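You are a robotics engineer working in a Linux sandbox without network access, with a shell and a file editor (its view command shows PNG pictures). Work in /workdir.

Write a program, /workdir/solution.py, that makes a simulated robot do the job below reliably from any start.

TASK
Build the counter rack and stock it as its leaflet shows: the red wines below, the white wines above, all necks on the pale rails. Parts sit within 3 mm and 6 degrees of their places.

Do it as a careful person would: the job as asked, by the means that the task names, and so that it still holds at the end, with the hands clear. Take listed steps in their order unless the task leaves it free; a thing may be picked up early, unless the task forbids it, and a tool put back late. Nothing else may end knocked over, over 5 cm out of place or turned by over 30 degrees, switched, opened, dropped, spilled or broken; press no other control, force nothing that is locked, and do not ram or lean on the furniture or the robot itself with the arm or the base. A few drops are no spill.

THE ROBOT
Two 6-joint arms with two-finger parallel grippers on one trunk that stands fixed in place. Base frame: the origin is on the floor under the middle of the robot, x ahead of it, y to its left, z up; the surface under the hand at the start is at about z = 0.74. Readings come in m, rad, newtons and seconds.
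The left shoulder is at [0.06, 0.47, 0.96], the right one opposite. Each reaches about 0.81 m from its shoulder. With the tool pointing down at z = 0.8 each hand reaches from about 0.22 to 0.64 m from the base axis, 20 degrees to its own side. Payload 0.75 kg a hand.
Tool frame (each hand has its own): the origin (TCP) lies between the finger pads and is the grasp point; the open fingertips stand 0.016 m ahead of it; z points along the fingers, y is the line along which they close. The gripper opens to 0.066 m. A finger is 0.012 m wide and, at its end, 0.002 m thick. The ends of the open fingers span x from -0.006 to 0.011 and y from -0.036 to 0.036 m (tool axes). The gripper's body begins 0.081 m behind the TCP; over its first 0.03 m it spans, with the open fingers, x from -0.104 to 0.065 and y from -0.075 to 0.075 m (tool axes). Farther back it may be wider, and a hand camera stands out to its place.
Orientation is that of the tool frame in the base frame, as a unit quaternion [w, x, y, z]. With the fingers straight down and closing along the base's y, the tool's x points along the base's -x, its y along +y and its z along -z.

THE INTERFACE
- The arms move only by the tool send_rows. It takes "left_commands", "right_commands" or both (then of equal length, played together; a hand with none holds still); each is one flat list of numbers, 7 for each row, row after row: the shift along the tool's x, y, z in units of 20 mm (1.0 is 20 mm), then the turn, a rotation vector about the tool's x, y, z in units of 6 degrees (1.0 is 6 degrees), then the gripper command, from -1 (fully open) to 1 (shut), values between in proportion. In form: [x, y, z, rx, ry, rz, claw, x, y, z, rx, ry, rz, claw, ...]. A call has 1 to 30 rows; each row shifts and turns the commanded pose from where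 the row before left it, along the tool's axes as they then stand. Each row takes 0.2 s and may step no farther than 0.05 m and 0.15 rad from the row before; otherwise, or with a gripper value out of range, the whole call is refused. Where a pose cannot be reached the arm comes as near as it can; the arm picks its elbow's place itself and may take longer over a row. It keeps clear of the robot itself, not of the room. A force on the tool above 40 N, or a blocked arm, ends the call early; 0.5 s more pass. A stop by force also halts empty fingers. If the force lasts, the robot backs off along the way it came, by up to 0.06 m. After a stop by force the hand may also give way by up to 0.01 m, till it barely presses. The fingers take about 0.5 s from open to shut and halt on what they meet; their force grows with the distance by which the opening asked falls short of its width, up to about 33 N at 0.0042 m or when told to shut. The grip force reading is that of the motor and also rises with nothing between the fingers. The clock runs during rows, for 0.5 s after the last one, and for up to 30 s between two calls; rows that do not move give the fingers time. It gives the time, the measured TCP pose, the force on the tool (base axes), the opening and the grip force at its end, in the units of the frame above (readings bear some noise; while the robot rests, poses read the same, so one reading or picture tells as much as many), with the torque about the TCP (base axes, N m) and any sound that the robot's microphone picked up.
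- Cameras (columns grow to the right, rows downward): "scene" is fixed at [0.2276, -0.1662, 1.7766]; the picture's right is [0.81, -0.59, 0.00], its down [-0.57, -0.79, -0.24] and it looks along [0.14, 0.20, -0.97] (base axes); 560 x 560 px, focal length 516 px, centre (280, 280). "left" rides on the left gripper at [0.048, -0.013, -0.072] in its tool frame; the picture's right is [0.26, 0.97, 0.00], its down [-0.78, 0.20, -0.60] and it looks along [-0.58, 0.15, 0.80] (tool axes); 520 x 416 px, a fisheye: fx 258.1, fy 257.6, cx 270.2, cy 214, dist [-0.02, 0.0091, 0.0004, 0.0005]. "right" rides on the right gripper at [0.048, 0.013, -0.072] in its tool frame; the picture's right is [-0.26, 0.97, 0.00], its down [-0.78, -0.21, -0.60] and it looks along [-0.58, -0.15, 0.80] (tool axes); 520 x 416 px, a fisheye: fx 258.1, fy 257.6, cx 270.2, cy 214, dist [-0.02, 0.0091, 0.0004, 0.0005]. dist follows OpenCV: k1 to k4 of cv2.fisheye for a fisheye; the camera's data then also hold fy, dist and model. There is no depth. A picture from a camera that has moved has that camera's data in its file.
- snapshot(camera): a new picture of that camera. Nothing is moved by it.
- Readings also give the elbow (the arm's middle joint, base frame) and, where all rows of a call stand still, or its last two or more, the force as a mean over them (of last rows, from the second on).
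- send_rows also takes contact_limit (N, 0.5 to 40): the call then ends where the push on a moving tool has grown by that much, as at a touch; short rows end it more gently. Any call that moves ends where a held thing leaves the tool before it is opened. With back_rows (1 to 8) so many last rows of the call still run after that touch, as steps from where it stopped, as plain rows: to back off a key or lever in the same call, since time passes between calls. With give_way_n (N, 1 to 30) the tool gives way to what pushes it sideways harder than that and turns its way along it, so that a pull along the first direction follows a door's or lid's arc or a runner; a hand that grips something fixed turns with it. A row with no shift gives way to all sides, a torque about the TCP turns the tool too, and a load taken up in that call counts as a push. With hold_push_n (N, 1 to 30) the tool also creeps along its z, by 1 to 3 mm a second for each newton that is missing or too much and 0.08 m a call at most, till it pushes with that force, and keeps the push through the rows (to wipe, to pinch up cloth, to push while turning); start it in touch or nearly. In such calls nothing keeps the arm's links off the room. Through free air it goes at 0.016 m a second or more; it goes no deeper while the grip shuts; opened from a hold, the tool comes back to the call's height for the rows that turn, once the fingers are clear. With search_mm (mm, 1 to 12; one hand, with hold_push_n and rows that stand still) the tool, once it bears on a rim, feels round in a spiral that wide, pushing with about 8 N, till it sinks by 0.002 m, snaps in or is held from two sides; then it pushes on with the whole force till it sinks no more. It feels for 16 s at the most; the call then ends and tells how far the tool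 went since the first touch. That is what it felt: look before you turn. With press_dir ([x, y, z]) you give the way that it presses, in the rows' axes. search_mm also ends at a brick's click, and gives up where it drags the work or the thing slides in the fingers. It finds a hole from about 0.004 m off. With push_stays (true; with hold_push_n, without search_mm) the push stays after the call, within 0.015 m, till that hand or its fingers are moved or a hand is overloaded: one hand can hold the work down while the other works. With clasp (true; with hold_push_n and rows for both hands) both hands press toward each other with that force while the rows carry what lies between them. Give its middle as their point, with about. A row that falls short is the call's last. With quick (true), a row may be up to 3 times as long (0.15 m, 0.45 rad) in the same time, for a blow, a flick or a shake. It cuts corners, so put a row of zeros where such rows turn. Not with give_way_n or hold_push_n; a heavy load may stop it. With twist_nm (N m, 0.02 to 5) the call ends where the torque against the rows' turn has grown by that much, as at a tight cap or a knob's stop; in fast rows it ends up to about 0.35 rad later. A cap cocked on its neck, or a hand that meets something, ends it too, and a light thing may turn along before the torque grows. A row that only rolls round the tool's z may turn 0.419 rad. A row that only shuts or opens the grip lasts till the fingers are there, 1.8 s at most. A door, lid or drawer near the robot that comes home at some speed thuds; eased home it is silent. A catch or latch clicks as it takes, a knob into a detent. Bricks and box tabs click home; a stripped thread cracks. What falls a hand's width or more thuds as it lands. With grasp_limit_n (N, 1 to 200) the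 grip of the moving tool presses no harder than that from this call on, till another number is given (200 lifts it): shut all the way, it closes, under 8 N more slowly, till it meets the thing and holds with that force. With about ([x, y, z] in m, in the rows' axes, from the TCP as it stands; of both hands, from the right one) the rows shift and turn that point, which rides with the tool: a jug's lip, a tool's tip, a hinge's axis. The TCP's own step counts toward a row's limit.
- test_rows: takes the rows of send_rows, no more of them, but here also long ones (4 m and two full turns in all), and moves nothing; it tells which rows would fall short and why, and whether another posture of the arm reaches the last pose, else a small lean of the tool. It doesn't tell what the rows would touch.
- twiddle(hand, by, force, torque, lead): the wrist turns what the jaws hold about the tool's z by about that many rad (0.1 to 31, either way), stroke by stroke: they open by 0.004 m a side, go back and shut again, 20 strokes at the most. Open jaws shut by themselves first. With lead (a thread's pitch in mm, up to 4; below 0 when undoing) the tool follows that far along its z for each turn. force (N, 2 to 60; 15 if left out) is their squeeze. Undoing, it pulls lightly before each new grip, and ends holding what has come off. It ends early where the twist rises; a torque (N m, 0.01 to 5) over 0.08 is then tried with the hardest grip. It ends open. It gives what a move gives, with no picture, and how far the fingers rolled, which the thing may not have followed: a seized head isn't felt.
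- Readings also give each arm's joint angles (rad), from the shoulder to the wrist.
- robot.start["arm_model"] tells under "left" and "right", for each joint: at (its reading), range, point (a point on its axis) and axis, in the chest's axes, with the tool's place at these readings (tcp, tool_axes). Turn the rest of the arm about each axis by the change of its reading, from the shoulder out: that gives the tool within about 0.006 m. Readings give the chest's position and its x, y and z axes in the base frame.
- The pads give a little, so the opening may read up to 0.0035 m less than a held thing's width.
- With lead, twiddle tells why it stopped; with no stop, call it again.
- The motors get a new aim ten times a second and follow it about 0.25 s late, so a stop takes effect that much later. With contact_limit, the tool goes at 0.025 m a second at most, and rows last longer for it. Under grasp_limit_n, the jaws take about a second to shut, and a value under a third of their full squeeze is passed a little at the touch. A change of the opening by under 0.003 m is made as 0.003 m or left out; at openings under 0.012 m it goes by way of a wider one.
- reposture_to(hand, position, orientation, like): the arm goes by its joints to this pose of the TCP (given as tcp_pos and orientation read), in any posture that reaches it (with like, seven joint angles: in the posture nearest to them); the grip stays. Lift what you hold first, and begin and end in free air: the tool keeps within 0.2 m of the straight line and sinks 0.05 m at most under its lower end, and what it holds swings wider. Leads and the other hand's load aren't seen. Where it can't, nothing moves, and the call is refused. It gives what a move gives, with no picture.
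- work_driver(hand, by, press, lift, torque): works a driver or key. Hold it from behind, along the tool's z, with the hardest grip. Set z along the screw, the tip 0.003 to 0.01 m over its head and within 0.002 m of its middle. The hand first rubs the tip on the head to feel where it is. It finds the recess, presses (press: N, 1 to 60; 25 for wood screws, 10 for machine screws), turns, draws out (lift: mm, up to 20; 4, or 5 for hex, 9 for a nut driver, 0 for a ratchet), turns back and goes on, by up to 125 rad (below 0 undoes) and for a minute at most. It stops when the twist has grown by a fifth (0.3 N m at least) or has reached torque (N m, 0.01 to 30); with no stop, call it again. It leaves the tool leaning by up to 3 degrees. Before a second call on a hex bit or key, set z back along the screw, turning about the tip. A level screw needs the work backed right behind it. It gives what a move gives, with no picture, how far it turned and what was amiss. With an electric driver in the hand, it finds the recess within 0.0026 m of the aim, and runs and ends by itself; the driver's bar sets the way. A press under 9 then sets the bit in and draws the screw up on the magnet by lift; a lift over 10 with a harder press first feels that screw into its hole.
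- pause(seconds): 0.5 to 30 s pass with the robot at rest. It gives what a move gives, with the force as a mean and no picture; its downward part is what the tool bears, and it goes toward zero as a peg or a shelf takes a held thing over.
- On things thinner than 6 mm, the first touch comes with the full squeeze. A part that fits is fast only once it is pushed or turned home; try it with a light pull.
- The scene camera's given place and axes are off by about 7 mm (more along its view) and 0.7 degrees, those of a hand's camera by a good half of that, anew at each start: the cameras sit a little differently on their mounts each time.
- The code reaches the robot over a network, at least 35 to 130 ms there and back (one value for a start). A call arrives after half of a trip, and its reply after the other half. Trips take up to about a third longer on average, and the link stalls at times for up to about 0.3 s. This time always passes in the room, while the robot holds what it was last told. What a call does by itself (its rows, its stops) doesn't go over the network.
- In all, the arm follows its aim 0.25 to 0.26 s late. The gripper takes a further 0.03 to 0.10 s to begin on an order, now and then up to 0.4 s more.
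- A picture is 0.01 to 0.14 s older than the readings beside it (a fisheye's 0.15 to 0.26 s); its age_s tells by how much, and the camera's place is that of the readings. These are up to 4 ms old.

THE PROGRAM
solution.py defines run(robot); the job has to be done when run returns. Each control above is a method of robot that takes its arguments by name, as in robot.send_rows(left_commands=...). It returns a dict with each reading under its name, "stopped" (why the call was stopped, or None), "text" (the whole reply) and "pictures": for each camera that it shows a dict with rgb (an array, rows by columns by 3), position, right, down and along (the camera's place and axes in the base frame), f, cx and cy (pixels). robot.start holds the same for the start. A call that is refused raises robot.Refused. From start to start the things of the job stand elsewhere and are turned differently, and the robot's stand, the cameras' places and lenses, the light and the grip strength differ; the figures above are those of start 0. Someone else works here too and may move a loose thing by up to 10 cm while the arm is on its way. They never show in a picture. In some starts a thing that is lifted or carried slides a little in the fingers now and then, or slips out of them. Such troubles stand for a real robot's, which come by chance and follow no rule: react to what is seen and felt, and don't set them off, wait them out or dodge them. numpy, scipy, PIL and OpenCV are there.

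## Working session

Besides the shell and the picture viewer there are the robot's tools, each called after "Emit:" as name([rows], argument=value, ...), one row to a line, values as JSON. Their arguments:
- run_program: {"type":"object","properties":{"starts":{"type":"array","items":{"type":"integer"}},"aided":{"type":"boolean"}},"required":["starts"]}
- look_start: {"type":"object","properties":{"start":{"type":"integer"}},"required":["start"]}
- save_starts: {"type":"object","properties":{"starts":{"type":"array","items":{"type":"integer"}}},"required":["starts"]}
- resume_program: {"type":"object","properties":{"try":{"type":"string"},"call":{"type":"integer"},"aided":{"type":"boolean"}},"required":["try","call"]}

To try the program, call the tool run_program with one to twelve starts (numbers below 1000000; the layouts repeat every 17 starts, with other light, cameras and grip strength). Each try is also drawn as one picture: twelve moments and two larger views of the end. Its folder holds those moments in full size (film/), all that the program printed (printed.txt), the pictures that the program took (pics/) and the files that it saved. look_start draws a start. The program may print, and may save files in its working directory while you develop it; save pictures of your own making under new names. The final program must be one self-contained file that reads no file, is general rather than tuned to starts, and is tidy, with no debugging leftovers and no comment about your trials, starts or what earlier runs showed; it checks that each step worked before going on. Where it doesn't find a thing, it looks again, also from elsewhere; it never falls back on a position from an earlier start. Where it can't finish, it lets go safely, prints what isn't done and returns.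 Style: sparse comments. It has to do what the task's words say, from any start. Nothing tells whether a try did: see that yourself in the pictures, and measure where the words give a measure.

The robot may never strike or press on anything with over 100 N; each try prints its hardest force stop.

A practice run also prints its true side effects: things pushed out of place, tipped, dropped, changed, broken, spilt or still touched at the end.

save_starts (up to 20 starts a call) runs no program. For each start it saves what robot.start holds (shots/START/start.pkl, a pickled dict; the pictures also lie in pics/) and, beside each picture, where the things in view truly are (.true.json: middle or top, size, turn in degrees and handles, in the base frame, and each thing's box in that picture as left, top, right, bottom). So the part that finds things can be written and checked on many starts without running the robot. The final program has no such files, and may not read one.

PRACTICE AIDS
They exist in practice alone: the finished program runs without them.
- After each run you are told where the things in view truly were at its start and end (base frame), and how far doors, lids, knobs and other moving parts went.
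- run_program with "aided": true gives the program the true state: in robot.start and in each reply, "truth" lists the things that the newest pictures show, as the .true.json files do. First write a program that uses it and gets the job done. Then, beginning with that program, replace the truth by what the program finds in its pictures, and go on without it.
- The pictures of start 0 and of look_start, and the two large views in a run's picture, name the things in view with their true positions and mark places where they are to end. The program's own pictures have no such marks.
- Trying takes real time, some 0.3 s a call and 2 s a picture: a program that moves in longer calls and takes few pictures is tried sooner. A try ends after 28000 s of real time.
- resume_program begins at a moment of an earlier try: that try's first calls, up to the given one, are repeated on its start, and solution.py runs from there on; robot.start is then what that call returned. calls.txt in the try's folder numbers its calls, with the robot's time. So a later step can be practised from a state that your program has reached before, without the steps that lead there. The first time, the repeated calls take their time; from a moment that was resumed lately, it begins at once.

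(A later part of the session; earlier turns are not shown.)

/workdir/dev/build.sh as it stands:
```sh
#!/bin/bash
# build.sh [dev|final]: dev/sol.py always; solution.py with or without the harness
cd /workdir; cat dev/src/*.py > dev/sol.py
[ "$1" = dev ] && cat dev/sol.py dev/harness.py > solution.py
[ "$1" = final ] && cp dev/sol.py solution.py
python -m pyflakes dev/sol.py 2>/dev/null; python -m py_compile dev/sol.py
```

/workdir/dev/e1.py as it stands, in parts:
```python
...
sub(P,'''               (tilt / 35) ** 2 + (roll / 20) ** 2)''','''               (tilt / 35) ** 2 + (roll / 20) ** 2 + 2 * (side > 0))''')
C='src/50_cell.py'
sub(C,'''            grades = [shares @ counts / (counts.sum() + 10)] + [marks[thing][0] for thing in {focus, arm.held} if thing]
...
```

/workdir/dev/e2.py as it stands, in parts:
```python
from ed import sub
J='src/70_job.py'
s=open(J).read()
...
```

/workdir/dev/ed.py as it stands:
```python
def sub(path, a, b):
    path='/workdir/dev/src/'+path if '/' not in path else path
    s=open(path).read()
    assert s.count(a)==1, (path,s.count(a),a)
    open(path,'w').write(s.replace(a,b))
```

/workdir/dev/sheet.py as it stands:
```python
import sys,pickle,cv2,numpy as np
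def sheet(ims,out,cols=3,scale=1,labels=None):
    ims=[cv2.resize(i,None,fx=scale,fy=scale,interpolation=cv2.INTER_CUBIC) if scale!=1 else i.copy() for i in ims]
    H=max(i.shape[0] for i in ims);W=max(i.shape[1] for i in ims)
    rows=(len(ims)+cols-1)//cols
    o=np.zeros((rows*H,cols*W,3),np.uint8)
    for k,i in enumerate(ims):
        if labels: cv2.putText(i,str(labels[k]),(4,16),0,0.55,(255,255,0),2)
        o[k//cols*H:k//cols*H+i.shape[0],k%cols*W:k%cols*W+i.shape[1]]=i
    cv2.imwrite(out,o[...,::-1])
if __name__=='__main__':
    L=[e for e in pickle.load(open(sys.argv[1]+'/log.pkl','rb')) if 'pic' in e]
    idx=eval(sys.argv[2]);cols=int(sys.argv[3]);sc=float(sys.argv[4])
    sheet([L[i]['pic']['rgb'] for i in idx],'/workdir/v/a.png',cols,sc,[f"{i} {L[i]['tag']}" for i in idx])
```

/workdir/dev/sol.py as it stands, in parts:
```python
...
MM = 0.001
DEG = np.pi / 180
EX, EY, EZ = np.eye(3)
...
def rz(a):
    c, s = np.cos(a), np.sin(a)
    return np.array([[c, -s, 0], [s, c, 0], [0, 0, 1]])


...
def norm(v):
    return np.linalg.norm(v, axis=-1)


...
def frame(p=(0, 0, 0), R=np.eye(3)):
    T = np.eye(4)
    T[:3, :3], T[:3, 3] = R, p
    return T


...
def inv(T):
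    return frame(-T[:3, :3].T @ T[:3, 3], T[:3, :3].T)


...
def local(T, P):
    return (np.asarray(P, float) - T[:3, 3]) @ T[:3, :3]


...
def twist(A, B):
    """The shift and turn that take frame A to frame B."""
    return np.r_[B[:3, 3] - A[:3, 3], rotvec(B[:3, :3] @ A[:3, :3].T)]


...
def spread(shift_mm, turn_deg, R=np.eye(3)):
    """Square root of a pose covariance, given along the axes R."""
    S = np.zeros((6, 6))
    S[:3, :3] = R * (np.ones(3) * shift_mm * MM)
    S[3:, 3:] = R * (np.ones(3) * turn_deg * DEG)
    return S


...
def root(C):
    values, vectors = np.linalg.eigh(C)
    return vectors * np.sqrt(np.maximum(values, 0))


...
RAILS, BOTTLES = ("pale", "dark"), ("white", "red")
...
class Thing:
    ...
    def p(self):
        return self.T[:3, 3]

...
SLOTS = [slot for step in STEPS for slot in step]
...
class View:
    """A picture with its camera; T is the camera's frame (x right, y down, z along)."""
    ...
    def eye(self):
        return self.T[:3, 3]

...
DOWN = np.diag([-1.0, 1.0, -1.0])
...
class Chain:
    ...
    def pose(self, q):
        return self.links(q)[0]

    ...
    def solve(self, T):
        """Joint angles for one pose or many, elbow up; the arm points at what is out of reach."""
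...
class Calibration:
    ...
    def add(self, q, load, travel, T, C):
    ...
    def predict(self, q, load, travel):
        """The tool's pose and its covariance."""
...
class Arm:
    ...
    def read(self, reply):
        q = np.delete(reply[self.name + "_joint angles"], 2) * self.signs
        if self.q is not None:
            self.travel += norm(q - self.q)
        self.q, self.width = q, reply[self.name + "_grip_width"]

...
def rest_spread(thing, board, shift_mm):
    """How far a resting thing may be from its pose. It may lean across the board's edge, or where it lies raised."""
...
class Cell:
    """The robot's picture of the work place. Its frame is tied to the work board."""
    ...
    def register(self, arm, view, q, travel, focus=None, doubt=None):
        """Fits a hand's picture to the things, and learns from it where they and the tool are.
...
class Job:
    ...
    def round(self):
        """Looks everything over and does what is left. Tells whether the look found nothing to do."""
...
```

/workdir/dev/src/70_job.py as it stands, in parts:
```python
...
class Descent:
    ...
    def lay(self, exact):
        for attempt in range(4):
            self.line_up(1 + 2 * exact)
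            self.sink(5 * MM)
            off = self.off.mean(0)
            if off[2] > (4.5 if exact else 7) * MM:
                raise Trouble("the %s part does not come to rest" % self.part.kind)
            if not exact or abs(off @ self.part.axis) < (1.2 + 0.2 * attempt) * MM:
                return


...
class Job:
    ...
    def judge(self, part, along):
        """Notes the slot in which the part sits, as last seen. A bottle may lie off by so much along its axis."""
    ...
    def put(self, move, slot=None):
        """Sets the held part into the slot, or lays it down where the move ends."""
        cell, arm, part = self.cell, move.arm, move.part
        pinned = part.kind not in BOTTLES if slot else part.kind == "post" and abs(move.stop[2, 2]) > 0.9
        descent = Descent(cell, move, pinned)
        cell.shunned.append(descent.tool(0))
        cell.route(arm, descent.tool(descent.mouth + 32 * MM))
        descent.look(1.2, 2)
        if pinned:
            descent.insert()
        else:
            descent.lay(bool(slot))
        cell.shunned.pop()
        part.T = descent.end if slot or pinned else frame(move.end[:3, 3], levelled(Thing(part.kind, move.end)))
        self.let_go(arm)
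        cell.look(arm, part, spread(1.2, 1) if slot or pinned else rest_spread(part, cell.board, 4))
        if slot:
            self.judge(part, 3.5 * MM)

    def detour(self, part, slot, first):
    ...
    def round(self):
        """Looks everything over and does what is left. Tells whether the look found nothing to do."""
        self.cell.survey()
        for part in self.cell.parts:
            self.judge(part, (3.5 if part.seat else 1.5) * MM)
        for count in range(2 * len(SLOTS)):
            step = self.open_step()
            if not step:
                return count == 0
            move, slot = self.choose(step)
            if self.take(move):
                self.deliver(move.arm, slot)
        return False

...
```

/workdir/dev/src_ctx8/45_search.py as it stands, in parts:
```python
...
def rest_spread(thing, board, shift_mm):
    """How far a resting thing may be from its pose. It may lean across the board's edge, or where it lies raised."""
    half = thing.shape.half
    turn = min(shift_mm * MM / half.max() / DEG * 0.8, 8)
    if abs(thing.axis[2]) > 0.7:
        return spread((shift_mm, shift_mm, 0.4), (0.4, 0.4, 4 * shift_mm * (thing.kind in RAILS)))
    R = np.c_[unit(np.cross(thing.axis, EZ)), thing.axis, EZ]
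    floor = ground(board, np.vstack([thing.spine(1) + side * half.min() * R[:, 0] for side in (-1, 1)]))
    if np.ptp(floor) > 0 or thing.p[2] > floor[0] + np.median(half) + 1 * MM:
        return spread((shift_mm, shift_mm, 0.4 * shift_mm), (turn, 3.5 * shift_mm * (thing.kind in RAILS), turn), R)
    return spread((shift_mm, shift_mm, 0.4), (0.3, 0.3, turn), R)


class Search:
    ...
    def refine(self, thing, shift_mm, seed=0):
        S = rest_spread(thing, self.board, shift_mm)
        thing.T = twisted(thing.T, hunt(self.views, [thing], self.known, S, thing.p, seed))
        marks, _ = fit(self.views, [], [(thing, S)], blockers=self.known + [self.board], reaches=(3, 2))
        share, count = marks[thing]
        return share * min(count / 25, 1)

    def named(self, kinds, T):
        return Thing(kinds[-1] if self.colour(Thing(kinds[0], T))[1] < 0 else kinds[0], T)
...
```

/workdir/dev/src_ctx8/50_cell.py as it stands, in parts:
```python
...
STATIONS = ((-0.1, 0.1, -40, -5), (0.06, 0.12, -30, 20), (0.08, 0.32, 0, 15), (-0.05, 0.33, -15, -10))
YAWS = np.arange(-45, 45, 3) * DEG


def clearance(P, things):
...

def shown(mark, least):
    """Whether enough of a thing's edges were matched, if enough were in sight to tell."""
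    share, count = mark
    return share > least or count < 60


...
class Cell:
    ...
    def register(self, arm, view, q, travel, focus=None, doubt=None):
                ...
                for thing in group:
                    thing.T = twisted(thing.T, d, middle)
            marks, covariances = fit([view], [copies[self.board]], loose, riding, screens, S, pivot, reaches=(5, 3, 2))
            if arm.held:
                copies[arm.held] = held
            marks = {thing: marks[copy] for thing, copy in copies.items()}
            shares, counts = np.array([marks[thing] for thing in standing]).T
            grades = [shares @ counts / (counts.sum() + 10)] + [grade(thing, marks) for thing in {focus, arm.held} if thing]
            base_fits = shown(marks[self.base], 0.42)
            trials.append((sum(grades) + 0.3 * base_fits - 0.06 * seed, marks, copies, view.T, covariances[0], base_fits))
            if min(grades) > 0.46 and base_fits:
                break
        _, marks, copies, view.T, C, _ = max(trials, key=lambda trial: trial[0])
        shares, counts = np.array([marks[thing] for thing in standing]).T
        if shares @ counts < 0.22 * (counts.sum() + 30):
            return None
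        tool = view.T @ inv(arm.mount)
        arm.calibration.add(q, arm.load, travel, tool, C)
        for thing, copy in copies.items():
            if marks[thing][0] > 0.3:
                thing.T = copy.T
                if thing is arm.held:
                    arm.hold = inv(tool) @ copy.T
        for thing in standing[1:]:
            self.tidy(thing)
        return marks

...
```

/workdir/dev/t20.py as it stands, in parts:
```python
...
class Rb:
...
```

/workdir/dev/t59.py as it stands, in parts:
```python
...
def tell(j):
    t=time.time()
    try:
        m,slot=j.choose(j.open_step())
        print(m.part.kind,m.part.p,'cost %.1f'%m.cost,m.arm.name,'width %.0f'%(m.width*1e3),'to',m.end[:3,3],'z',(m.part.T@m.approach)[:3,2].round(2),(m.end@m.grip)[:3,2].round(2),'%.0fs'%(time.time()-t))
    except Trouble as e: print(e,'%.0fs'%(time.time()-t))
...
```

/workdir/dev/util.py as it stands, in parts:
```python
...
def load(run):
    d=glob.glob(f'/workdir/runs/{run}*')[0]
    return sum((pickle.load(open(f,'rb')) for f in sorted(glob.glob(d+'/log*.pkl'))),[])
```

```bash
cd /workdir/dev && cat show.py && cat util.py | head -60 && python show.py 031_start202 "[103,104,106,112]" 2 1.6
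```

```text
from util import *
run=sys.argv[1];L=load(run)
idx=eval(sys.argv[2]);cols=int(sys.argv[3]);sc=float(sys.argv[4]);ims=[]
for i in idx:
    e=L[i];v=View(e['pic']);v.T=e['T']
    im=draw(v,[] if len(sys.argv)>5 else [Thing(k,T) for k,T in e['things']],[Thing('f',e['tool'],Fingers(e['width']))],gamma=0.7)
    ims.append(cv2.resize(im,None,fx=sc/2,fy=sc/2,interpolation=cv2.INTER_AREA))
sheet(ims,'/workdir/v/a.png',cols,1,idx)
import sys,pickle,json,time,glob;sys.path.insert(0,'/workdir/dev')
import numpy as np,cv2
import sol
from sol import *
from sheet import sheet
np.set_printoptions(precision=4,suppress=True,linewidth=170)
def truth(s):
    seen={}
    for c in ['scene','left','right']:
        for t in json.load(open(f'/workdir/shots/{s}/pics/000_{c}.true.json'))['things']: seen[(t['name'],tuple(t['centre']))]=t
    return list(seen.values())
def true_things(tr):
    out=[]
    for t in tr:
        n=t['name'];c=np.array(t['centre']);yaw=t['yaw']*DEG;tl=t['tilt']*DEG
        if 'post' in n: out.append(Thing('post',frame(c+(0.0005*EZ if not tl else 0),rz(yaw)@rx(-tl))))
        elif 'rail' in n: out.append(Thing(n[:4],frame(c,rz(yaw+np.pi/2)@ry(tl))))
        elif 'quarter' in n: out.append(Thing('red' if 'red' in n else 'white',frame(c+0.0005*EZ,ry(-np.pi/2))))
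        elif 'base' in n: out.append(Thing('base',frame(c-0.02*EZ,rz(yaw+np.pi/2))))
        elif 'board' in n: out.append(Thing('board',frame(c-0.001*EZ,rz(yaw+np.pi/2))))
    return out
def rpose(r,h):
    w,x,y,z=r[h+'_orientation'];return frame(r[h+'_tcp_pos'],Rotation.from_quat([x,y,z,w]).as_matrix())
def draw(view,things,blockers=(),scale=2,gamma=0.8):
    im=cv2.resize((255*(view.rgb/255.)**gamma).astype(np.uint8),None,fx=scale,fy=scale,interpolation=cv2.INTER_CUBIC)
    for t in things:
        P=t.edges(view.eye)[:,:3];P=P[view.visible(P,list(things)+list(blockers))]
        for u in (view.project(P)+0.5)*scale-0.5: cv2.circle(im,tuple(np.rint(u*16).astype(int)),12,(0,255,255) if t.kind!='post' else (255,0,255),-1,cv2.LINE_AA,4)
    return im
def pics(run): return [e for e in pickle.load(open(f'/workdir/runs/{run}/log.pkl','rb')) if 'pic' in e]
def darkmask(v):
    m=(v.smooth.max(-1)<62).astype(np.uint8)
    m=cv2.morphologyEx(m,cv2.MORPH_OPEN,np.ones((5,5)))
    n,lab=cv2.connectedComponents(m)
    m=np.isin(lab,[l for l in np.unique(lab[-6,40:-40]) if l]).astype(np.uint8)
    v.usable[cv2.dilate(m,np.ones((9,9)))>0]=0
def survey(s):
    import glob
    L=pickle.load(open(glob.glob(f'/workdir/runs/00[78]_start{s}/log.pkl')[0],'rb'))
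    views=[];tr={}
    for e in L:
        v=View(e['pic']);v.T=e['T'];views.append(v)
        if 'tool' in e:
            for side in (1,-1): v.cover(v.usable,apply(e['tool'],(FINGER_POINTS+e['width']/2*EY)*(1,side,1)),3)
            v.usable[380:]=0
        for t in e['truth']['things'] if isinstance(e['truth'],dict) else e['truth']: tr[(t['name'],tuple(t['centre']))]=t
    fixed=[Thing(k,L[0][k]) for k in ('board','base','leaflet')]
    if s==22: views=views[1:]
    tt=true_things(tr.values());tb=[t for t in tt if t.kind=='board'][0]
    M=fixed[0].T@inv(tb.T)
    for t in tt: t.T=M@t.T
    return views,fixed,[t for t in tt if t.kind not in('board','base')]
def load(run):
    d=glob.glob(f'/workdir/runs/{run}*')[0]
    return sum((pickle.load(open(f,'rb')) for f in sorted(glob.glob(d+'/log*.pkl'))),[])
```

View /workdir/v/a.png

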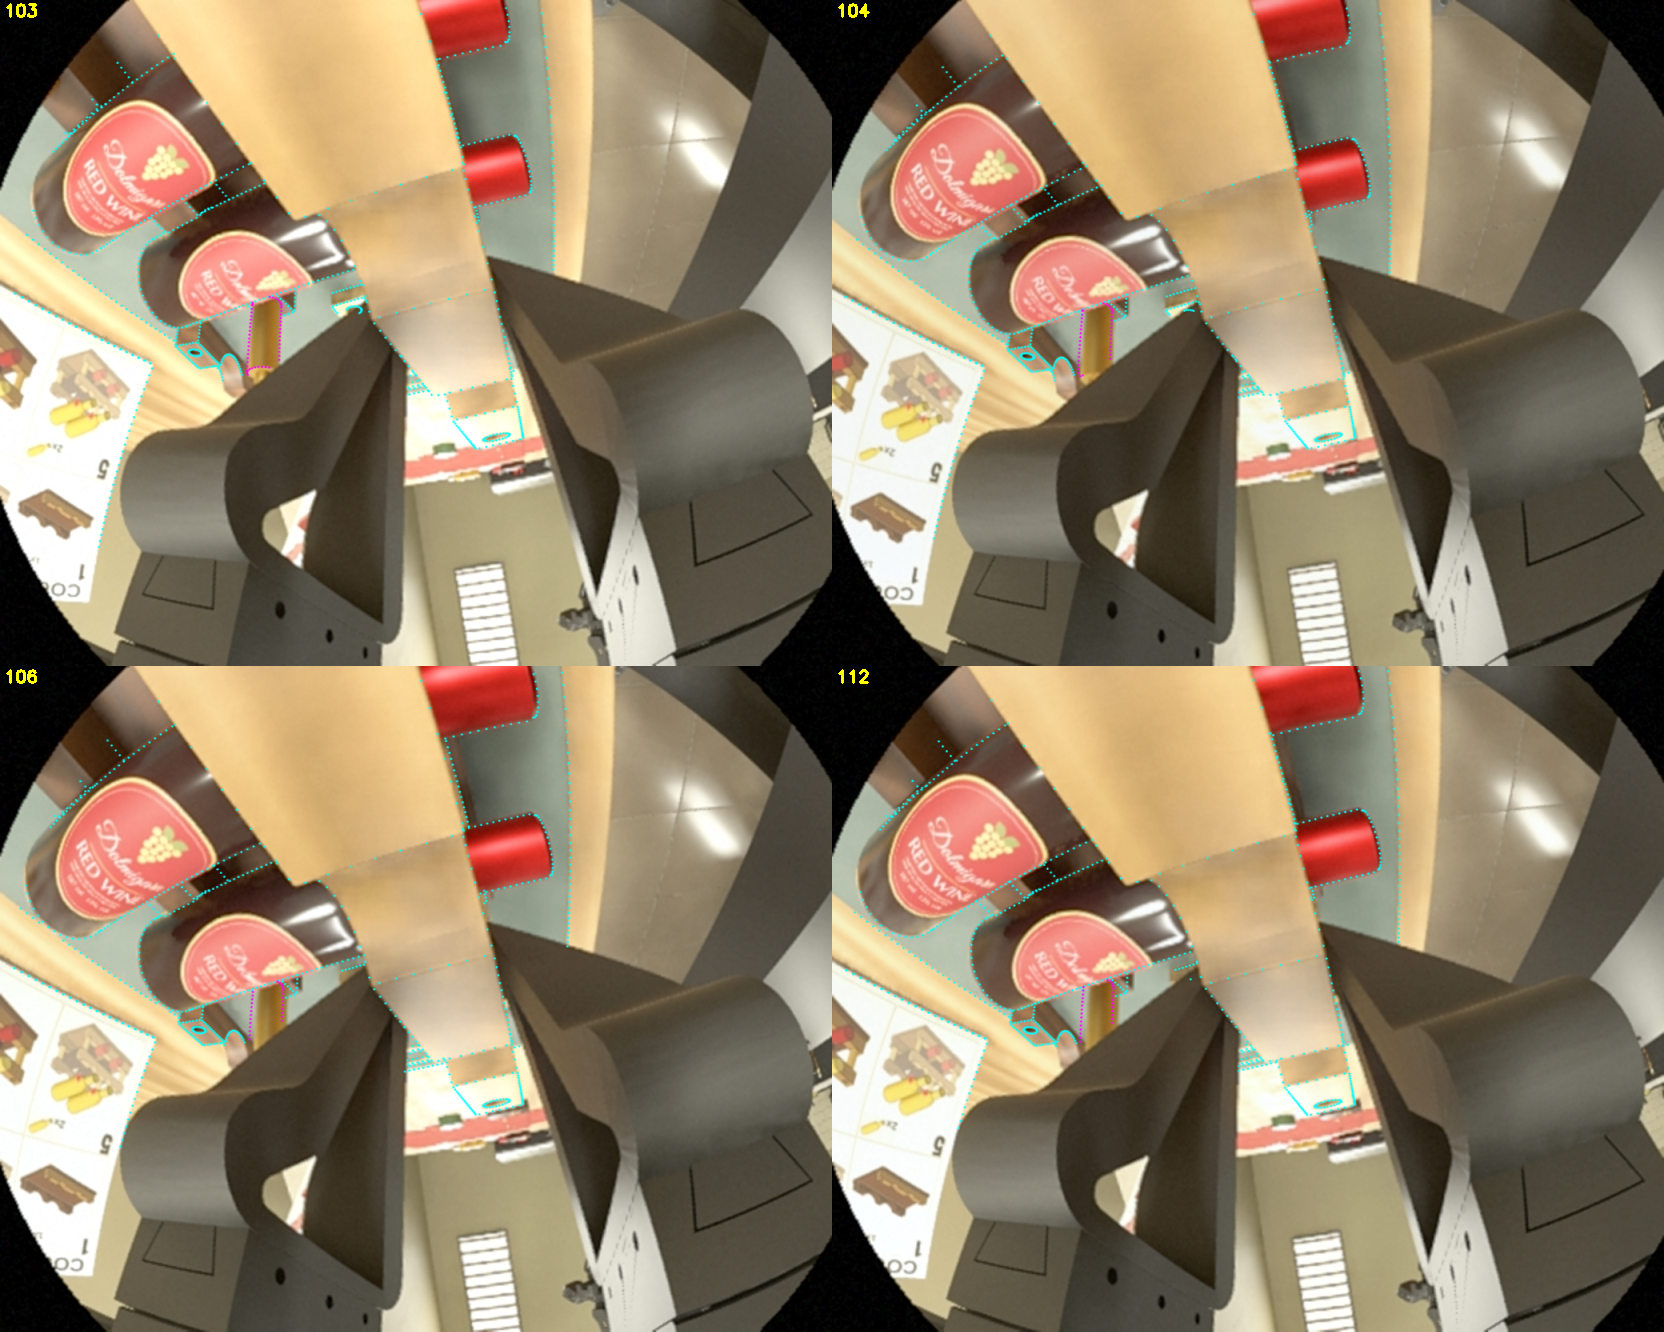

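```bash
cd /workdir/dev && ls ../runs | tr '\n' ' ' | tail -c 700; cat > t61.py <<'E'
from util import *
import os
R=[]
for d in sorted(sum((glob.glob(f'/workdir/runs/{p}*') for p in sys.argv[1:]),[])):
    for f in sorted(glob.glob(d+'/log*.pkl')):
        n=int(f[-6:-4])*50
        for i,e in enumerate(pickle.load(open(f,'rb'))):
            e.pop('pic');e['run']=os.path.basename(d);e['i']=n+i;R.append(e)
pickle.dump(R,open('/tmp/looks.pkl','wb'));print(len(R))
E
python t61.py 027 028 031
cat > t62.py <<'E'
from util import *
R=pickle.load(open('/tmp/looks.pkl','rb'))
M=np.array([e['marks'][0]+e['marks'][1] for e in R if e['marks']])
print('board share pct',np.percentile(M[:,0],[0.1,0.5,1,5,50]),'count',np.percentile(M[:,1],[0.1,0.5,1,5,50]))
for e in R:
    if e['marks'] and e['marks'][0][0]<0.4: print(e['run'],e['i'],np.round(e['marks'][0],2))
import collections
G=collections.defaultdict(list);good={}
for e in R:
    if not e['marks']: continue
    s,c=e['marks'][1];B=e['things'][1][1]
    if s>0.5 and c>110: good[e['run']]=B
    tr=e['truth']['things'] if isinstance(e['truth'],dict) else e['truth']
    b=[t for t in tr if 'base' in t['name']]
    if b: good[e['run'],'t']=np.array(b[0]['centre'])-0.02*EZ
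    if e['held']:
        k,T=e['things'][-1];p=T[:3,3]
        if norm((p-B[:3,3])[:2])<0.12 and min(norm(local(B,p)-sl.pose[:3,3]) for sl in SLOTS if sl.kind==k)<0.035:
            tb=good[e['run'],'t']
            near=min(tr,key=lambda t:norm(np.array(t['centre'])-tb-(p-B[:3,3])));t=np.array(near['centre'])-tb
            if norm(p-B[:3,3]-t)<0.01: G[k].append(np.r_[s,c,(p-B[:3,3]-t)[:2]*1e3,(p-good[e['run']][:3,3]-t)[:2]*1e3,e['run']=='031_start202'])
for k,v in G.items():
    v=np.array(v);w=v[v[:,-1]==0]
    print(k,len(v),'share',np.percentile(v[:,0],[5,50]).round(2),'count',np.percentile(v[:,1],[5,25,50]).round(),'rms',np.sqrt((w[:,2:6]**2).mean(0)).round(2),'mean',w[:,2:6].mean(0).round(2),'202',np.sqrt((v[v[:,-1]==1,2:6]**2).mean(0)).round(2))
E
python t62.py
```

```text
42 016_start35 017_start35 018_start35 019_start0 020_start0 021_start0 022_start0 023_start35 023_start41 023_start45 023_start47 023_start50 023_start54 024_start34 024_start36 024_start45 024_start47 025_start22 025_start36 025_start37 025_start45 025_start47 026_start0 026_start1 026_start2 026_start22 026_start36 026_start37 026_start45 026_start47 027_start55 027_start59 027_start60 027_start64 027_start65 027_start66 028_start56 028_start57 028_start58 028_start61 028_start62 028_start69 028_start70 028_start71 030_start58 030_start63 030_start67 030_start68 030_start72 030_start81 031_start200 031_start201 031_start202 031_start203 031_start204 031_start205 031_start206 031_start207 1928
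board share pct [0.1084 0.2927 0.3453 0.5133 0.7218] count [ 12.708   29.0941  32.3185  49.7794 152.0429]
031_start200 47 [0.33 9.  ]
031_start202 137 [  0.39 115.92]
031_start202 138 [  0.4  116.98]
031_start202 139 [  0.39 120.15]
031_start202 140 [  0.38 125.43]
031_start202 141 [  0.38 119.68]
031_start202 142 [  0.36 115.78]
031_start202 143 [  0.34 112.42]
031_start202 144 [  0.36 123.39]
031_start202 145 [  0.35 124.48]
031_start202 146 [  0.35 128.56]
031_start202 147 [  0.35 121.32]
031_start202 148 [  0.34 119.48]
031_start202 149 [  0.29 108.53]
031_start202 155 [  0.39 119.97]
031_start202 159 [  0.38 128.14]
031_start202 161 [  0.4  132.28]
031_start202 162 [  0.39 129.82]
031_start202 163 [  0.34 114.96]
031_start202 164 [  0.36 127.26]
031_start202 165 [  0.36 124.47]
031_start202 166 [  0.38 125.44]
031_start202 167 [  0.38 121.46]
031_start202 169 [  0.38 120.53]
031_start202 170 [  0.36 116.9 ]
031_start202 172 [ 0.33 42.76]
031_start202 173 [ 0.28 40.04]
031_start202 174 [ 0.21 32.07]
031_start202 175 [ 0.22 36.75]
031_start202 176 [ 0.2  35.25]
031_start202 177 [ 0.35 98.22]
031_start202 180 [ 0.36 97.  ]
031_start202 184 [ 0.17 98.  ]
031_start204 1 [  0.39 299.12]
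031_start204 125 [  0.39 148.  ]
031_start205 173 [ 0.04 94.2 ]
031_start205 174 [ 0.04 57.27]
031_start205 175 [ 0.11 35.29]
031_start205 210 [  0.34 121.87]
031_start205 211 [  0.29 121.23]
031_start205 212 [  0.28 116.13]
031_start205 213 [  0.32 110.02]
031_start205 214 [  0.32 106.12]
031_start205 215 [  0.33 104.39]
031_start205 216 [ 0.35 87.61]
red 185 share [0.59 0.66] count [ 78. 120. 152.] rms [0.49 0.51 0.5  0.52] mean [0.11 0.02 0.09 0.  ] 202 [0.34 0.29 0.34 0.51]
post 512 share [0.5  0.62] count [112. 207. 242.] rms [0.75 0.6  0.74 0.6 ] mean [-0.32  0.23 -0.31  0.23] 202 [0.59 0.45 0.56 0.45]
dark 97 share [0.59 0.65] count [147. 158. 170.] rms [0.5  0.84 0.5  0.84] mean [-0.26  0.26 -0.26  0.26] 202 [0.77 0.28 0.77 0.28]
pale 194 share [0.39 0.52] count [ 72.  84. 124.] rms [0.99 0.74 0.95 0.74] mean [-0.4   0.3  -0.46  0.21] 202 [3.89 1.2  1.8  5.02]
white 124 share [0.5 0.6] count [53. 78. 99.] rms [0.76 0.53 0.68 0.62] mean [ 0.25 -0.09  0.22 -0.04] 202 [0.35 0.41 0.41 1.29]
```

```bash
cd /workdir/dev && cat > t63.py <<'E'
from t20 import *
R=pickle.load(open('/tmp/looks.pkl','rb'));st=pickle.load(open('/workdir/shots/0/start.pkl','rb'))
arms={};out=[]
for e in R:
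    if not e['marks']: continue
    key=e['run'],e['arm']
    if key not in arms: arms[key]=Arm(Rb(st),e['arm'])
    a=arms[key];a.travel+=1.3*norm(e['q']-a.q);a.q=e['q'];ld=float(e['held'] and e['things'][-1][0] in BOTTLES)
    T,C=a.calibration.predict(a.q,ld,a.travel);d=twist(e['predicted'],e['tool'])
    m=np.sqrt(d[:3]@np.linalg.solve(C[:3,:3]+(2*MM)**2*np.eye(3),d[:3]))
    out.append((m,e['run'],e['i'],(d[:3]*1e3).round(1),(np.sqrt(np.diag(C))[:3]*1e3).round(1),np.round(e['marks'][0],2)))
    a.calibration.add(a.q,ld,a.travel,e['tool'],spread(0.2,0.07)**2)
print(np.percentile([o[0] for o in out],[50,90,99]))
for o in sorted(out,key=lambda o:-o[0])[:14]: print('%.1f'%o[0],*o[1:])
E
python t63.py
```

```text
[0.3078 0.6628 1.5973]
17.7 031_start205 173 [-11.7 -53.    3. ] [2.1 2.6 2.8] [ 0.04 94.2 ]
7.4 031_start202 180 [  4.9 -11.6  12.4] [1.  1.2 1.3] [ 0.36 97.  ]
5.1 031_start205 175 [ -0.8 -12.7  -0.3] [1.3 1.6 1.7] [ 0.11 35.29]
4.6 031_start202 184 [ -3.1 -10.   -1.9] [1.  1.2 1.3] [ 0.17 98.  ]
3.7 031_start205 184 [ 0.6 11.  -0.4] [2.1 2.4 2.8] [  0.46 101.  ]
3.4 031_start205 174 [-1.  -7.1  3. ] [1.  1.2 1.3] [ 0.04 57.27]
3.4 031_start202 171 [-5.  -6.9 -4.5] [1.7 1.8 1.9] [ 0.5  85.85]
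2.6 031_start202 6 [-3.7  1.6  5.9] [2.5 2.3 2.1] [  0.67 108.23]
2.5 031_start207 6 [-3.5  2.6  5.2] [2.4 2.3 2. ] [  0.57 168.43]
2.3 031_start202 177 [ 2.8 -3.4  2.9] [0.9 1.  1.1] [ 0.35 98.22]
2.2 031_start204 30 [-0.4 -1.1 -5.1] [1.  0.9 1.2] [  0.77 105.65]
2.1 028_start62 2 [-4.   0.2  3.9] [2.6 2.3 2.4] [  0.73 100.34]
1.9 031_start203 6 [-3.1  0.5  4.1] [2.4 2.3 2.1] [  0.73 115.84]
1.9 031_start205 188 [-4.9 -0.6 -3.4] [2.  1.9 2.7] [  0.7  271.68]
```

```bash
cd /workdir/dev && cat > t64.py <<'E'
import sys,glob,re,numpy as np
for f in sorted(sum((glob.glob(f'/workdir/runs/{p}*/trace.txt') for p in sys.argv[1:]),[])):
    M=np.array([m for m in re.findall(r'board (\S+) base (\S+)/(\d+)',open(f).read())],float)
    g=M[M[:,2]>100]
    print(f.split('/')[-2],len(M),len(g),'base',np.percentile(g[:,1],[2,10,50]).round(2),'board',np.percentile(M[:,0],[2,10,50]).round(2))
E
python t64.py 027 028 031
```

```text
027_start55 208 162 base [0.43 0.47 0.56] board [0.54 0.59 0.66]
027_start59 160 100 base [0.45 0.48 0.59] board [0.44 0.58 0.7 ]
027_start60 222 188 base [0.44 0.5  0.58] board [0.5  0.55 0.68]
027_start64 179 149 base [0.53 0.56 0.61] board [0.51 0.64 0.73]
027_start65 192 120 base [0.51 0.55 0.65] board [0.53 0.59 0.71]
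027_start66 217 146 base [0.47 0.52 0.62] board [0.46 0.58 0.73]
028_start56 197 153 base [0.52 0.57 0.67] board [0.56 0.65 0.73]
028_start57 184 138 base [0.38 0.48 0.57] board [0.55 0.63 0.69]
028_start58 249 203 base [0.55 0.58 0.66] board [0.56 0.66 0.75]
028_start61 201 167 base [0.49 0.53 0.62] board [0.55 0.62 0.71]
028_start62 201 149 base [0.54 0.58 0.66] board [0.47 0.66 0.76]
028_start69 269 232 base [0.5  0.56 0.66] board [0.59 0.67 0.72]
028_start70 209 164 base [0.54 0.57 0.66] board [0.57 0.65 0.75]
028_start71 244 168 base [0.55 0.58 0.65] board [0.56 0.6  0.71]
031_start200 175 142 base [0.44 0.49 0.61] board [0.51 0.6  0.73]
031_start201 210 168 base [0.52 0.57 0.64] board [0.52 0.58 0.67]
031_start202 259 145 base [0.42 0.48 0.63] board [0.3  0.39 0.69]
031_start203 193 159 base [0.49 0.53 0.69] board [0.58 0.66 0.73]
031_start204 202 160 base [0.58 0.61 0.66] board [0.55 0.64 0.72]
031_start205 250 199 base [0.46 0.52 0.62] board [0.32 0.61 0.73]
031_start206 230 182 base [0.43 0.49 0.6 ] board [0.52 0.57 0.71]
031_start207 208 148 base [0.55 0.58 0.64] board [0.55 0.64 0.73]
```

```bash
cd /workdir/dev && cat > /tmp/e.py <<'E'
from ed import sub
sub('45_search.py','''    if np.ptp(floor) > 0 or thing.p[2] > floor[0] + np.median(half) + 1 * MM:''','''    if not thing.seat and (np.ptp(floor) > 0 or thing.p[2] > floor[0] + np.median(half) + 1 * MM):''')
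sub('50_cell.py','''def shown(mark, least):
    """Whether enough of a thing's edges were matched, if enough were in sight to tell."""
    share, count = mark
    return share > least or count < 60
''','''def shown(mark, least, enough=60):
    """Whether enough of a thing's edges were matched, if enough were in sight to tell."""
    share, count = mark
    return share > least or count < enough
''')
sub('50_cell.py','''            base_fits = shown(marks[self.base], 0.42)
            trials.append((sum(grades) + 0.3 * base_fits - 0.06 * seed, marks, copies, view.T, covariances[0], base_fits))
            if min(grades) > 0.46 and base_fits:
                break
''','''            base_fits = shown(marks[self.base], 0.38, PLAIN_SIGHT)
            # A part that someone has moved must not drag the camera along.
            jump = np.linalg.solve(root(C[:3, :3] + (2 * MM) ** 2 * np.eye(3)), twist(T, view.T @ inv(arm.mount))[:3])
            dragged = norm(jump) > 4 and marks[self.board][0] < 0.4
            trials.append((sum(grades) + 0.3 * base_fits - dragged - 0.06 * seed, marks, copies, view.T, covariances[0], base_fits))
            if min(grades) > 0.46 and base_fits and not dragged:
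                break
''')
sub('50_cell.py','''            if marks[thing][0] > 0.3:
                thing.T = copy.T
''','''            share, count = marks[thing]
            if (share > 0.42 and count > PLAIN_SIGHT) if thing is self.base else share > 0.3:
                thing.T = copy.T
''')
sub('50_cell.py','''YAWS = np.arange(-45, 45, 3) * DEG
''','''YAWS = np.arange(-45, 45, 3) * DEG
PLAIN_SIGHT = 105  # edge samples that it takes to measure the base anew
''')
sub('70_job.py','''< (1.2 + 0.2 * attempt) * MM:''','''< (1.0 + 0.2 * attempt) * MM:''')
sub('70_job.py','''            self.judge(part, 3.5 * MM)
''','''            self.judge(part, 2.8 * MM)
''')
sub('70_job.py','''(3.5 if part.seat else 1.5)''','''(4 if part.seat else 1.5)''')
E
PYTHONPATH=. python /tmp/e.py && ./build.sh dev; grep -n "def register" -A12 t*.py | head -5; grep -ln "register" t*.py
```

```text
(no output)
```

```bash
cd /workdir/dev && cat > t65.py <<'E'
from t20 import *
run,a0,a1=sys.argv[1],int(sys.argv[2]),int(sys.argv[3]);every=int(sys.argv[4])
L=load(run);st=pickle.load(open('/workdir/shots/0/start.pkl','rb'));c=Cell(Rb(st));arms={a.name:a for a in c.arms}
for a in c.arms: a.q=a.chain.solve(frame(a.chain.shoulder + rz(0.8*a.side) @ (0.27, 0, 0.08), rz(0.8*a.side) @ DOWN))
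a=arms[L[a0]['arm']]
for i,e in enumerate(L[:a1]):
    if e['arm']!=a.name: continue
    a.travel+=1.3*norm(e['q']-a.q);a.q=e['q'];a.mount=e['mount'];a.width=e['width']
    if i<a0:
        a.calibration.add(a.q,float(e['held'] and e['things'][-1][0] in BOTTLES),a.travel,e['tool'],spread(0.2,0.07)**2);continue
    if i==a0:
        tt=[Thing(*r) for r in e['before']];c.board,c.base,c.leaflet=tt[:3];c.parts=tt[3:];j=Job(Rb(st));j.cell=c
        for p in c.parts: j.judge(p,4*MM)
        if e['held']: a.held=Thing(e['things'][-1][0],np.eye(4));a.hold=e['hold0'];c.parts.append(a.held);tt.append(a.held)
        focus=tt[e['focus']];B0=c.base.p.copy();F0=focus.p.copy()
    v=View(e['pic']);T=a.T
    m=c.register(a,v,a.q,a.travel,focus,spread((0.9,0.2,0.9),(0.4,1.5,0.4),a.T[:3,:3]) if e['held'] else rest_spread(focus,c.board,3.5))
    tr=e['truth']['things'] if isinstance(e['truth'],dict) else e['truth'];b=[t for t in tr if 'base' in t['name']];f=[t for t in tr if focus.kind in t['name']]
    err=(focus.p-c.base.p-(np.array(f[0]['centre'])-b[0]['centre']+0.02*EZ))*1e3 if b and f else np.zeros(3)
    if (i-a0)%every==0: print(i,m and np.round([m[c.board],m[c.base],m[focus]],2).ravel(),'cam',(twist(T,v.T@inv(a.mount))[:3]*1e3).round(1),'base',((c.base.p-B0)*1e3).round(1),'err',err.round(1))
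E
python t65.py 031_start202 102 170 5; python t65.py 031_start205 173 174 1;  python t65.py 031_start205 205 217 2
```

```text
102 [  0.74 104.72   0.45  88.23   0.71 138.04] cam [ 0.9 -0.6  0.3] base [0. 0. 0.] err [-1.8  0.3 -0.1]
107 [  0.62 103.11   0.51  98.37   0.69 140.24] cam [-0.3 -0.1 -0.6] base [0. 0. 0.] err [-1.6  0.   0. ]
112 [  0.64 108.23   0.55 102.48   0.67 139.05] cam [-0.3 -0.  -0. ] base [-0.8 -0.7 -0. ] err [-1.   0.4  0.6]
117 [  0.65 122.42   0.54 110.24   0.66 145.19] cam [0.3 0.2 1.4] base [-1.  -1.3 -0. ] err [ 0.1  0.9 -0.1]
122 [  0.65 118.75   0.64 113.85   0.7  146.97] cam [ 0.2 -0.4  0.7] base [-1.2 -2.3 -0. ] err [-0.6  0.8  0.2]
127 [  0.62 117.14   0.61 115.18   0.68 188.87] cam [ 0.1 -0.3  0.1] base [-1.2 -2.9 -0. ] err [-0.2  0.5  0.1]
132 [  0.58 121.38   0.55 104.07   0.67 189.25] cam [-0.2 -0.2 -0.1] base [-1.1 -4.1 -0. ] err [-0.8  0.6 -0.1]
137 [  0.63 121.29   0.58 115.16   0.67 190.62] cam [ 0.2 -0.6  0.1] base [-1.2 -5.6 -0. ] err [-0.5  0.7 -0.2]
142 [  0.55 122.42   0.58 104.34   0.64 192.22] cam [ 0.4 -0.1  0.3] base [-1.1 -6.6  0. ] err [-0.   0.5  0.6]
147 [  0.6  135.28   0.58 109.03   0.67 193.86] cam [ 0.3 -0.5 -0.1] base [-1.1 -7.8 -0. ] err [0.  0.2 0.2]
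152 [  0.61 141.23   0.57  90.63   0.65 194.41] cam [-0.6 -0.6 -0.2] base [-1.1 -8.4  0. ] err [-0.5  0.   0.4]
157 [  0.59 138.06   0.52 114.76   0.66 195.75] cam [-0.3 -0.3  0.2] base [-1.4 -9.1 -0. ] err [0.1 0.7 0.3]
162 [  0.54 137.73   0.51 107.38   0.64 195.72] cam [ 0.  -0.5 -0.5] base [ 3.6 -9.2 -0. ] err [-4.6 -0.4  1.4]
167 [  0.48 136.45   0.39  87.66   0.66 195.83] cam [ 0.1 -0.1  0.1] base [ 5.5 -9.3 -0. ] err [-5.6  0.3  0.6]
173 [  0.43  63.48   0.65   8.55   0.39 237.73] cam [-0.8  1.1 -8.1] base [0. 0. 0.] err [ -5.  -14.2  -0. ]
205 [  0.69 130.78   0.52 200.84   0.66 229.03] cam [-0.  -0.   0.4] base [-0.2  0.2  0. ] err [-0.8  0.2 -1.7]
207 [  0.62 116.42   0.55 200.58   0.67 233.12] cam [0.1 0.4 0.2] base [-0.2  0.8  0. ] err [-0.9 -0.1 -0.8]
209 [  0.42 130.32   0.51 202.1    0.67 233.18] cam [0.5 0.2 0.9] base [ 0.1  1.5 -0. ] err [-0.2 -0.6 -1.6]
211 [  0.28 121.22   0.5  198.25   0.68 233.18] cam [ 0.3  0.9 -0.9] base [0.3 2.4 0. ] err [-0.9 -0.1 -0.8]
213 [  0.33 110.01   0.42 184.08   0.65 233.15] cam [ 0.2  0.7 -0.1] base [ 0.2  3.5 -0. ] err [-0.   0.1 -0.6]
215 [  0.42  89.84   0.55 180.79   0.69 235.01] cam [-0.1  1.5 -0.7] base [0.7 5.  0. ] err [-0.5 -0.3 -1.1]
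```

```bash
cd /workdir/dev && cat > /tmp/e.py <<'E'
from ed import sub
sub('50_cell.py','''            share, count = marks[thing]
            if (share > 0.42 and count > PLAIN_SIGHT) if thing is self.base else share > 0.3:
                thing.T = copy.T
''','''            if marks[thing][0] > 0.3:
                thing.T = copy.T
''')
sub('50_cell.py','''            return None
        tool = view.T @ inv(arm.mount)
''','''            return None
        if arm.held or marks[self.base][1] < PLAIN_SIGHT:
            # The base keeps its place in the map, which would otherwise creep over many looks from one spot.
            back = self.base.T @ inv(copies[self.base].T)
            for thing in (view, *copies.values()):
                thing.T = back @ thing.T
        tool = view.T @ inv(arm.mount)
''')
E
PYTHONPATH=. python /tmp/e.py && ./build.sh dev; python t65.py 031_start202 102 170 4;  python t65.py 031_start205 205 217 2; grep -n "PUT\|TAKE" ../runs/031_start200/trace.txt | grep -A1 "pale\|post" | cut -c1-60; grep -A2 "PUT" ../runs/031_start200/trace.txt | grep look | cut -c1-20
```

```text
102 [  0.74 104.72   0.45  88.23   0.71 138.04] cam [ 0.9 -0.2  0.4] base [0. 0. 0.] err [-1.8  0.6 -0. ]
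106 [  0.65  99.85   0.35  74.99   0.69 138.  ] cam [-0.8 -0.2  0.1] base [-0. -0.  0.] err [-5.5 -1.2  0.2]
110 [  0.64 106.9    0.42  82.42   0.68 139.04] cam [-0.4 -0.5 -1.5] base [-0. -0.  0.] err [-4.1 -1.5  0.9]
114 [  0.54 101.23   0.48  72.19   0.67 139.05] cam [ 0.2 -0.5  0.1] base [ 0. -0.  0.] err [-4.1 -1.9  1.8]
118 [  0.56 114.48   0.54 103.5    0.67 145.19] cam [ 0.3 -0.4 -0.5] base [-0. -0.  0.] err [-3.6 -1.4  1.7]
122 [  0.54 116.58   0.48  80.75   0.7  146.98] cam [-0.5 -0.4  1.3] base [-0. -0.  0.] err [-4.8 -1.9  2. ]
126 [  0.37 114.47   0.42  74.98   0.66 147.02] cam [-0.4 -0.   0.1] base [-0. -0.  0.] err [-4.3 -0.8  1. ]
130 [ 0.49 68.05  0.76 18.6   0.7  30.08] cam [ 6.3 -0.2 -9.1] base [-0.  -0.   0.4] err [ 4.4 -4.3 -9.7]
134 None cam [ 0. -0.  0.] base [-0.  -0.   1.1] err [ 15.1 -11.5 -35.9]
138 None cam [ 0. -0.  0.] base [-0.  -0.   1.1] err [ 15.1 -10.5 -35.9]
142 None cam [ 0. -0.  0.] base [-0.  -0.   1.1] err [ 14.1 -12.5 -27.9]
146 None cam [ 0. -0.  0.] base [-0.  -0.   1.1] err [ 11.1  -9.5 -29.9]
150 None cam [-0.4 -0.2 -0.5] base [-0.  -0.   1.1] err [ 18.1 -13.5 -39.9]
154 None cam [ 0. -0.  0.] base [-0.  -0.   1.1] err [ 17.1 -14.5 -27.9]
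158 None cam [-0.4 -0.2 -0.5] base [-0.  -0.   1.1] err [ 20.1 -11.5 -30.9]
162 None cam [ 0. -0.  0.] base [-0.  -0.   1.1] err [ 19.1 -11.5 -26.9]
166 None cam [-0.6 -0.3 -0.7] base [-0.  -0.   1.1] err [ 14.1 -10.5 -30.9]
205 [  0.69 130.78   0.52 200.84   0.66 229.03] cam [ 0.2 -0.2  0.4] base [0. 0. 0.] err [-0.8  0.2 -1.7]
207 [  0.59 116.42   0.55 200.58   0.67 233.12] cam [0.2 0.3 0.2] base [ 0. -0.  0.] err [-0.9  0.  -0.8]
209 [  0.42 130.32   0.51 202.11   0.67 233.17] cam [ 1.  -0.3  0.8] base [ 0. -0.  0.] err [-0.2 -0.7 -1.7]
211 [  0.29 121.22   0.5  198.25   0.67 233.18] cam [ 0.6  0.7 -0.9] base [ 0. -0.  0.] err [-0.9  0.1 -0.8]
213 [  0.32 110.78   0.43 182.7    0.65 234.15] cam [ 0.7 -0.2 -0.3] base [ 0. -0.  0.] err [ 0.1  0.  -0.8]
215 [  0.33  98.37   0.52 181.79   0.69 235.01] cam [ 0.1  0.2 -0.9] base [-0.  0.  0.] err [ 0.5  0.3 -1.4]
180: 140.4 TAKE post right cost 2.8 [0.541 -0.009 0.786] -> 
195: 167.2 PUT slot cost 0.1 [0.360 0.103 0.813] tool z [0.1
249: 194.1 TAKE post left cost 0.6 [0.306 -0.091 0.786] -> [
262: 219.3 PUT slot cost 0.1 [0.476 0.102 0.813] tool z [0.1
305: 238.9 TAKE post right cost 0.3 [0.534 -0.158 0.786] -> 
319: 260.3 PUT slot cost 0.1 [0.360 -0.075 0.813] tool z [0.
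377: 285.1 TAKE post right cost 0.2 [0.498 -0.149 0.786] -> 
389: 296.8 PUT slot cost 0.1 [0.476 -0.075 0.813] tool z [0.
--
516: 364.3 TAKE pale right cost 1.8 [0.583 -0.111 0.764] -> 
530: 386.8 PUT slot cost 0.3 [0.361 0.016 0.849] tool z [0.0
  78.3 look 11 c37 l
 116.2 look 29 c77 l
 175.6 look 49 c125 
 223.5 look 65 c164 
 264.6 look 78 c196 
 299.7 look 95 c234 
 351.4 look 116 c283
 391.8 look 128 c313
 436.4 look 146 c355
 470.7 look 159 c387
```

```bash
cd /workdir/dev && cat > /tmp/q.py <<'E'
from util import *
R=pickle.load(open('/tmp/looks.pkl','rb'))
last=None
for e in R:
    tr=e['truth']['things'] if isinstance(e['truth'],dict) else e['truth']
    for nm in ('base','board'):
        b=[t for t in tr if nm in t['name']]
        if b:
            k=(e['run'],nm);v=(tuple(b[0]['centre']),b[0]['yaw'])
            last=last or {}
            if last.get(k)!=v and k in last: print(e['run'][-3:],e['i'],nm,v,'est',(local(e['things'][0][1],e['things'][1][1][:3,3])*1e3).round(1),e['held'] and e['things'][-1][0])
            last[k]=v
E
PYTHONPATH=. python /tmp/q.py
```

```text
Traceback (most recent call last):
  File "/tmp/q.py", line 1, in <module>
    from util import *
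  File "/workdir/dev/util.py", line 2, in <module>
    import numpy as np,cv2
ModuleNotFoundError: No module named 'cv2'
```

```bash
cd /workdir/dev && cp /tmp/q.py t66.py && python t66.py | head -70
```

```text
201 39 base ((0.419, -0.051, 0.77), -90.0) est [-40.4  -1.2   0. ] red
203 111 base ((0.42, -0.05, 0.77), -90.0) est [-38.3  -0.    0. ] post
207 41 base ((0.469, -0.101, 0.77), -90.0) est [-39.9  -0.9   0. ] red
207 43 base ((0.47, -0.101, 0.77), -90.0) est [-39.5  -1.    0. ] False
207 63 base ((0.469, -0.101, 0.77), -90.0) est [-39.1  -1.4   0. ] post
207 64 base ((0.47, -0.101, 0.77), -90.0) est [-39.1  -1.4   0. ] post
```

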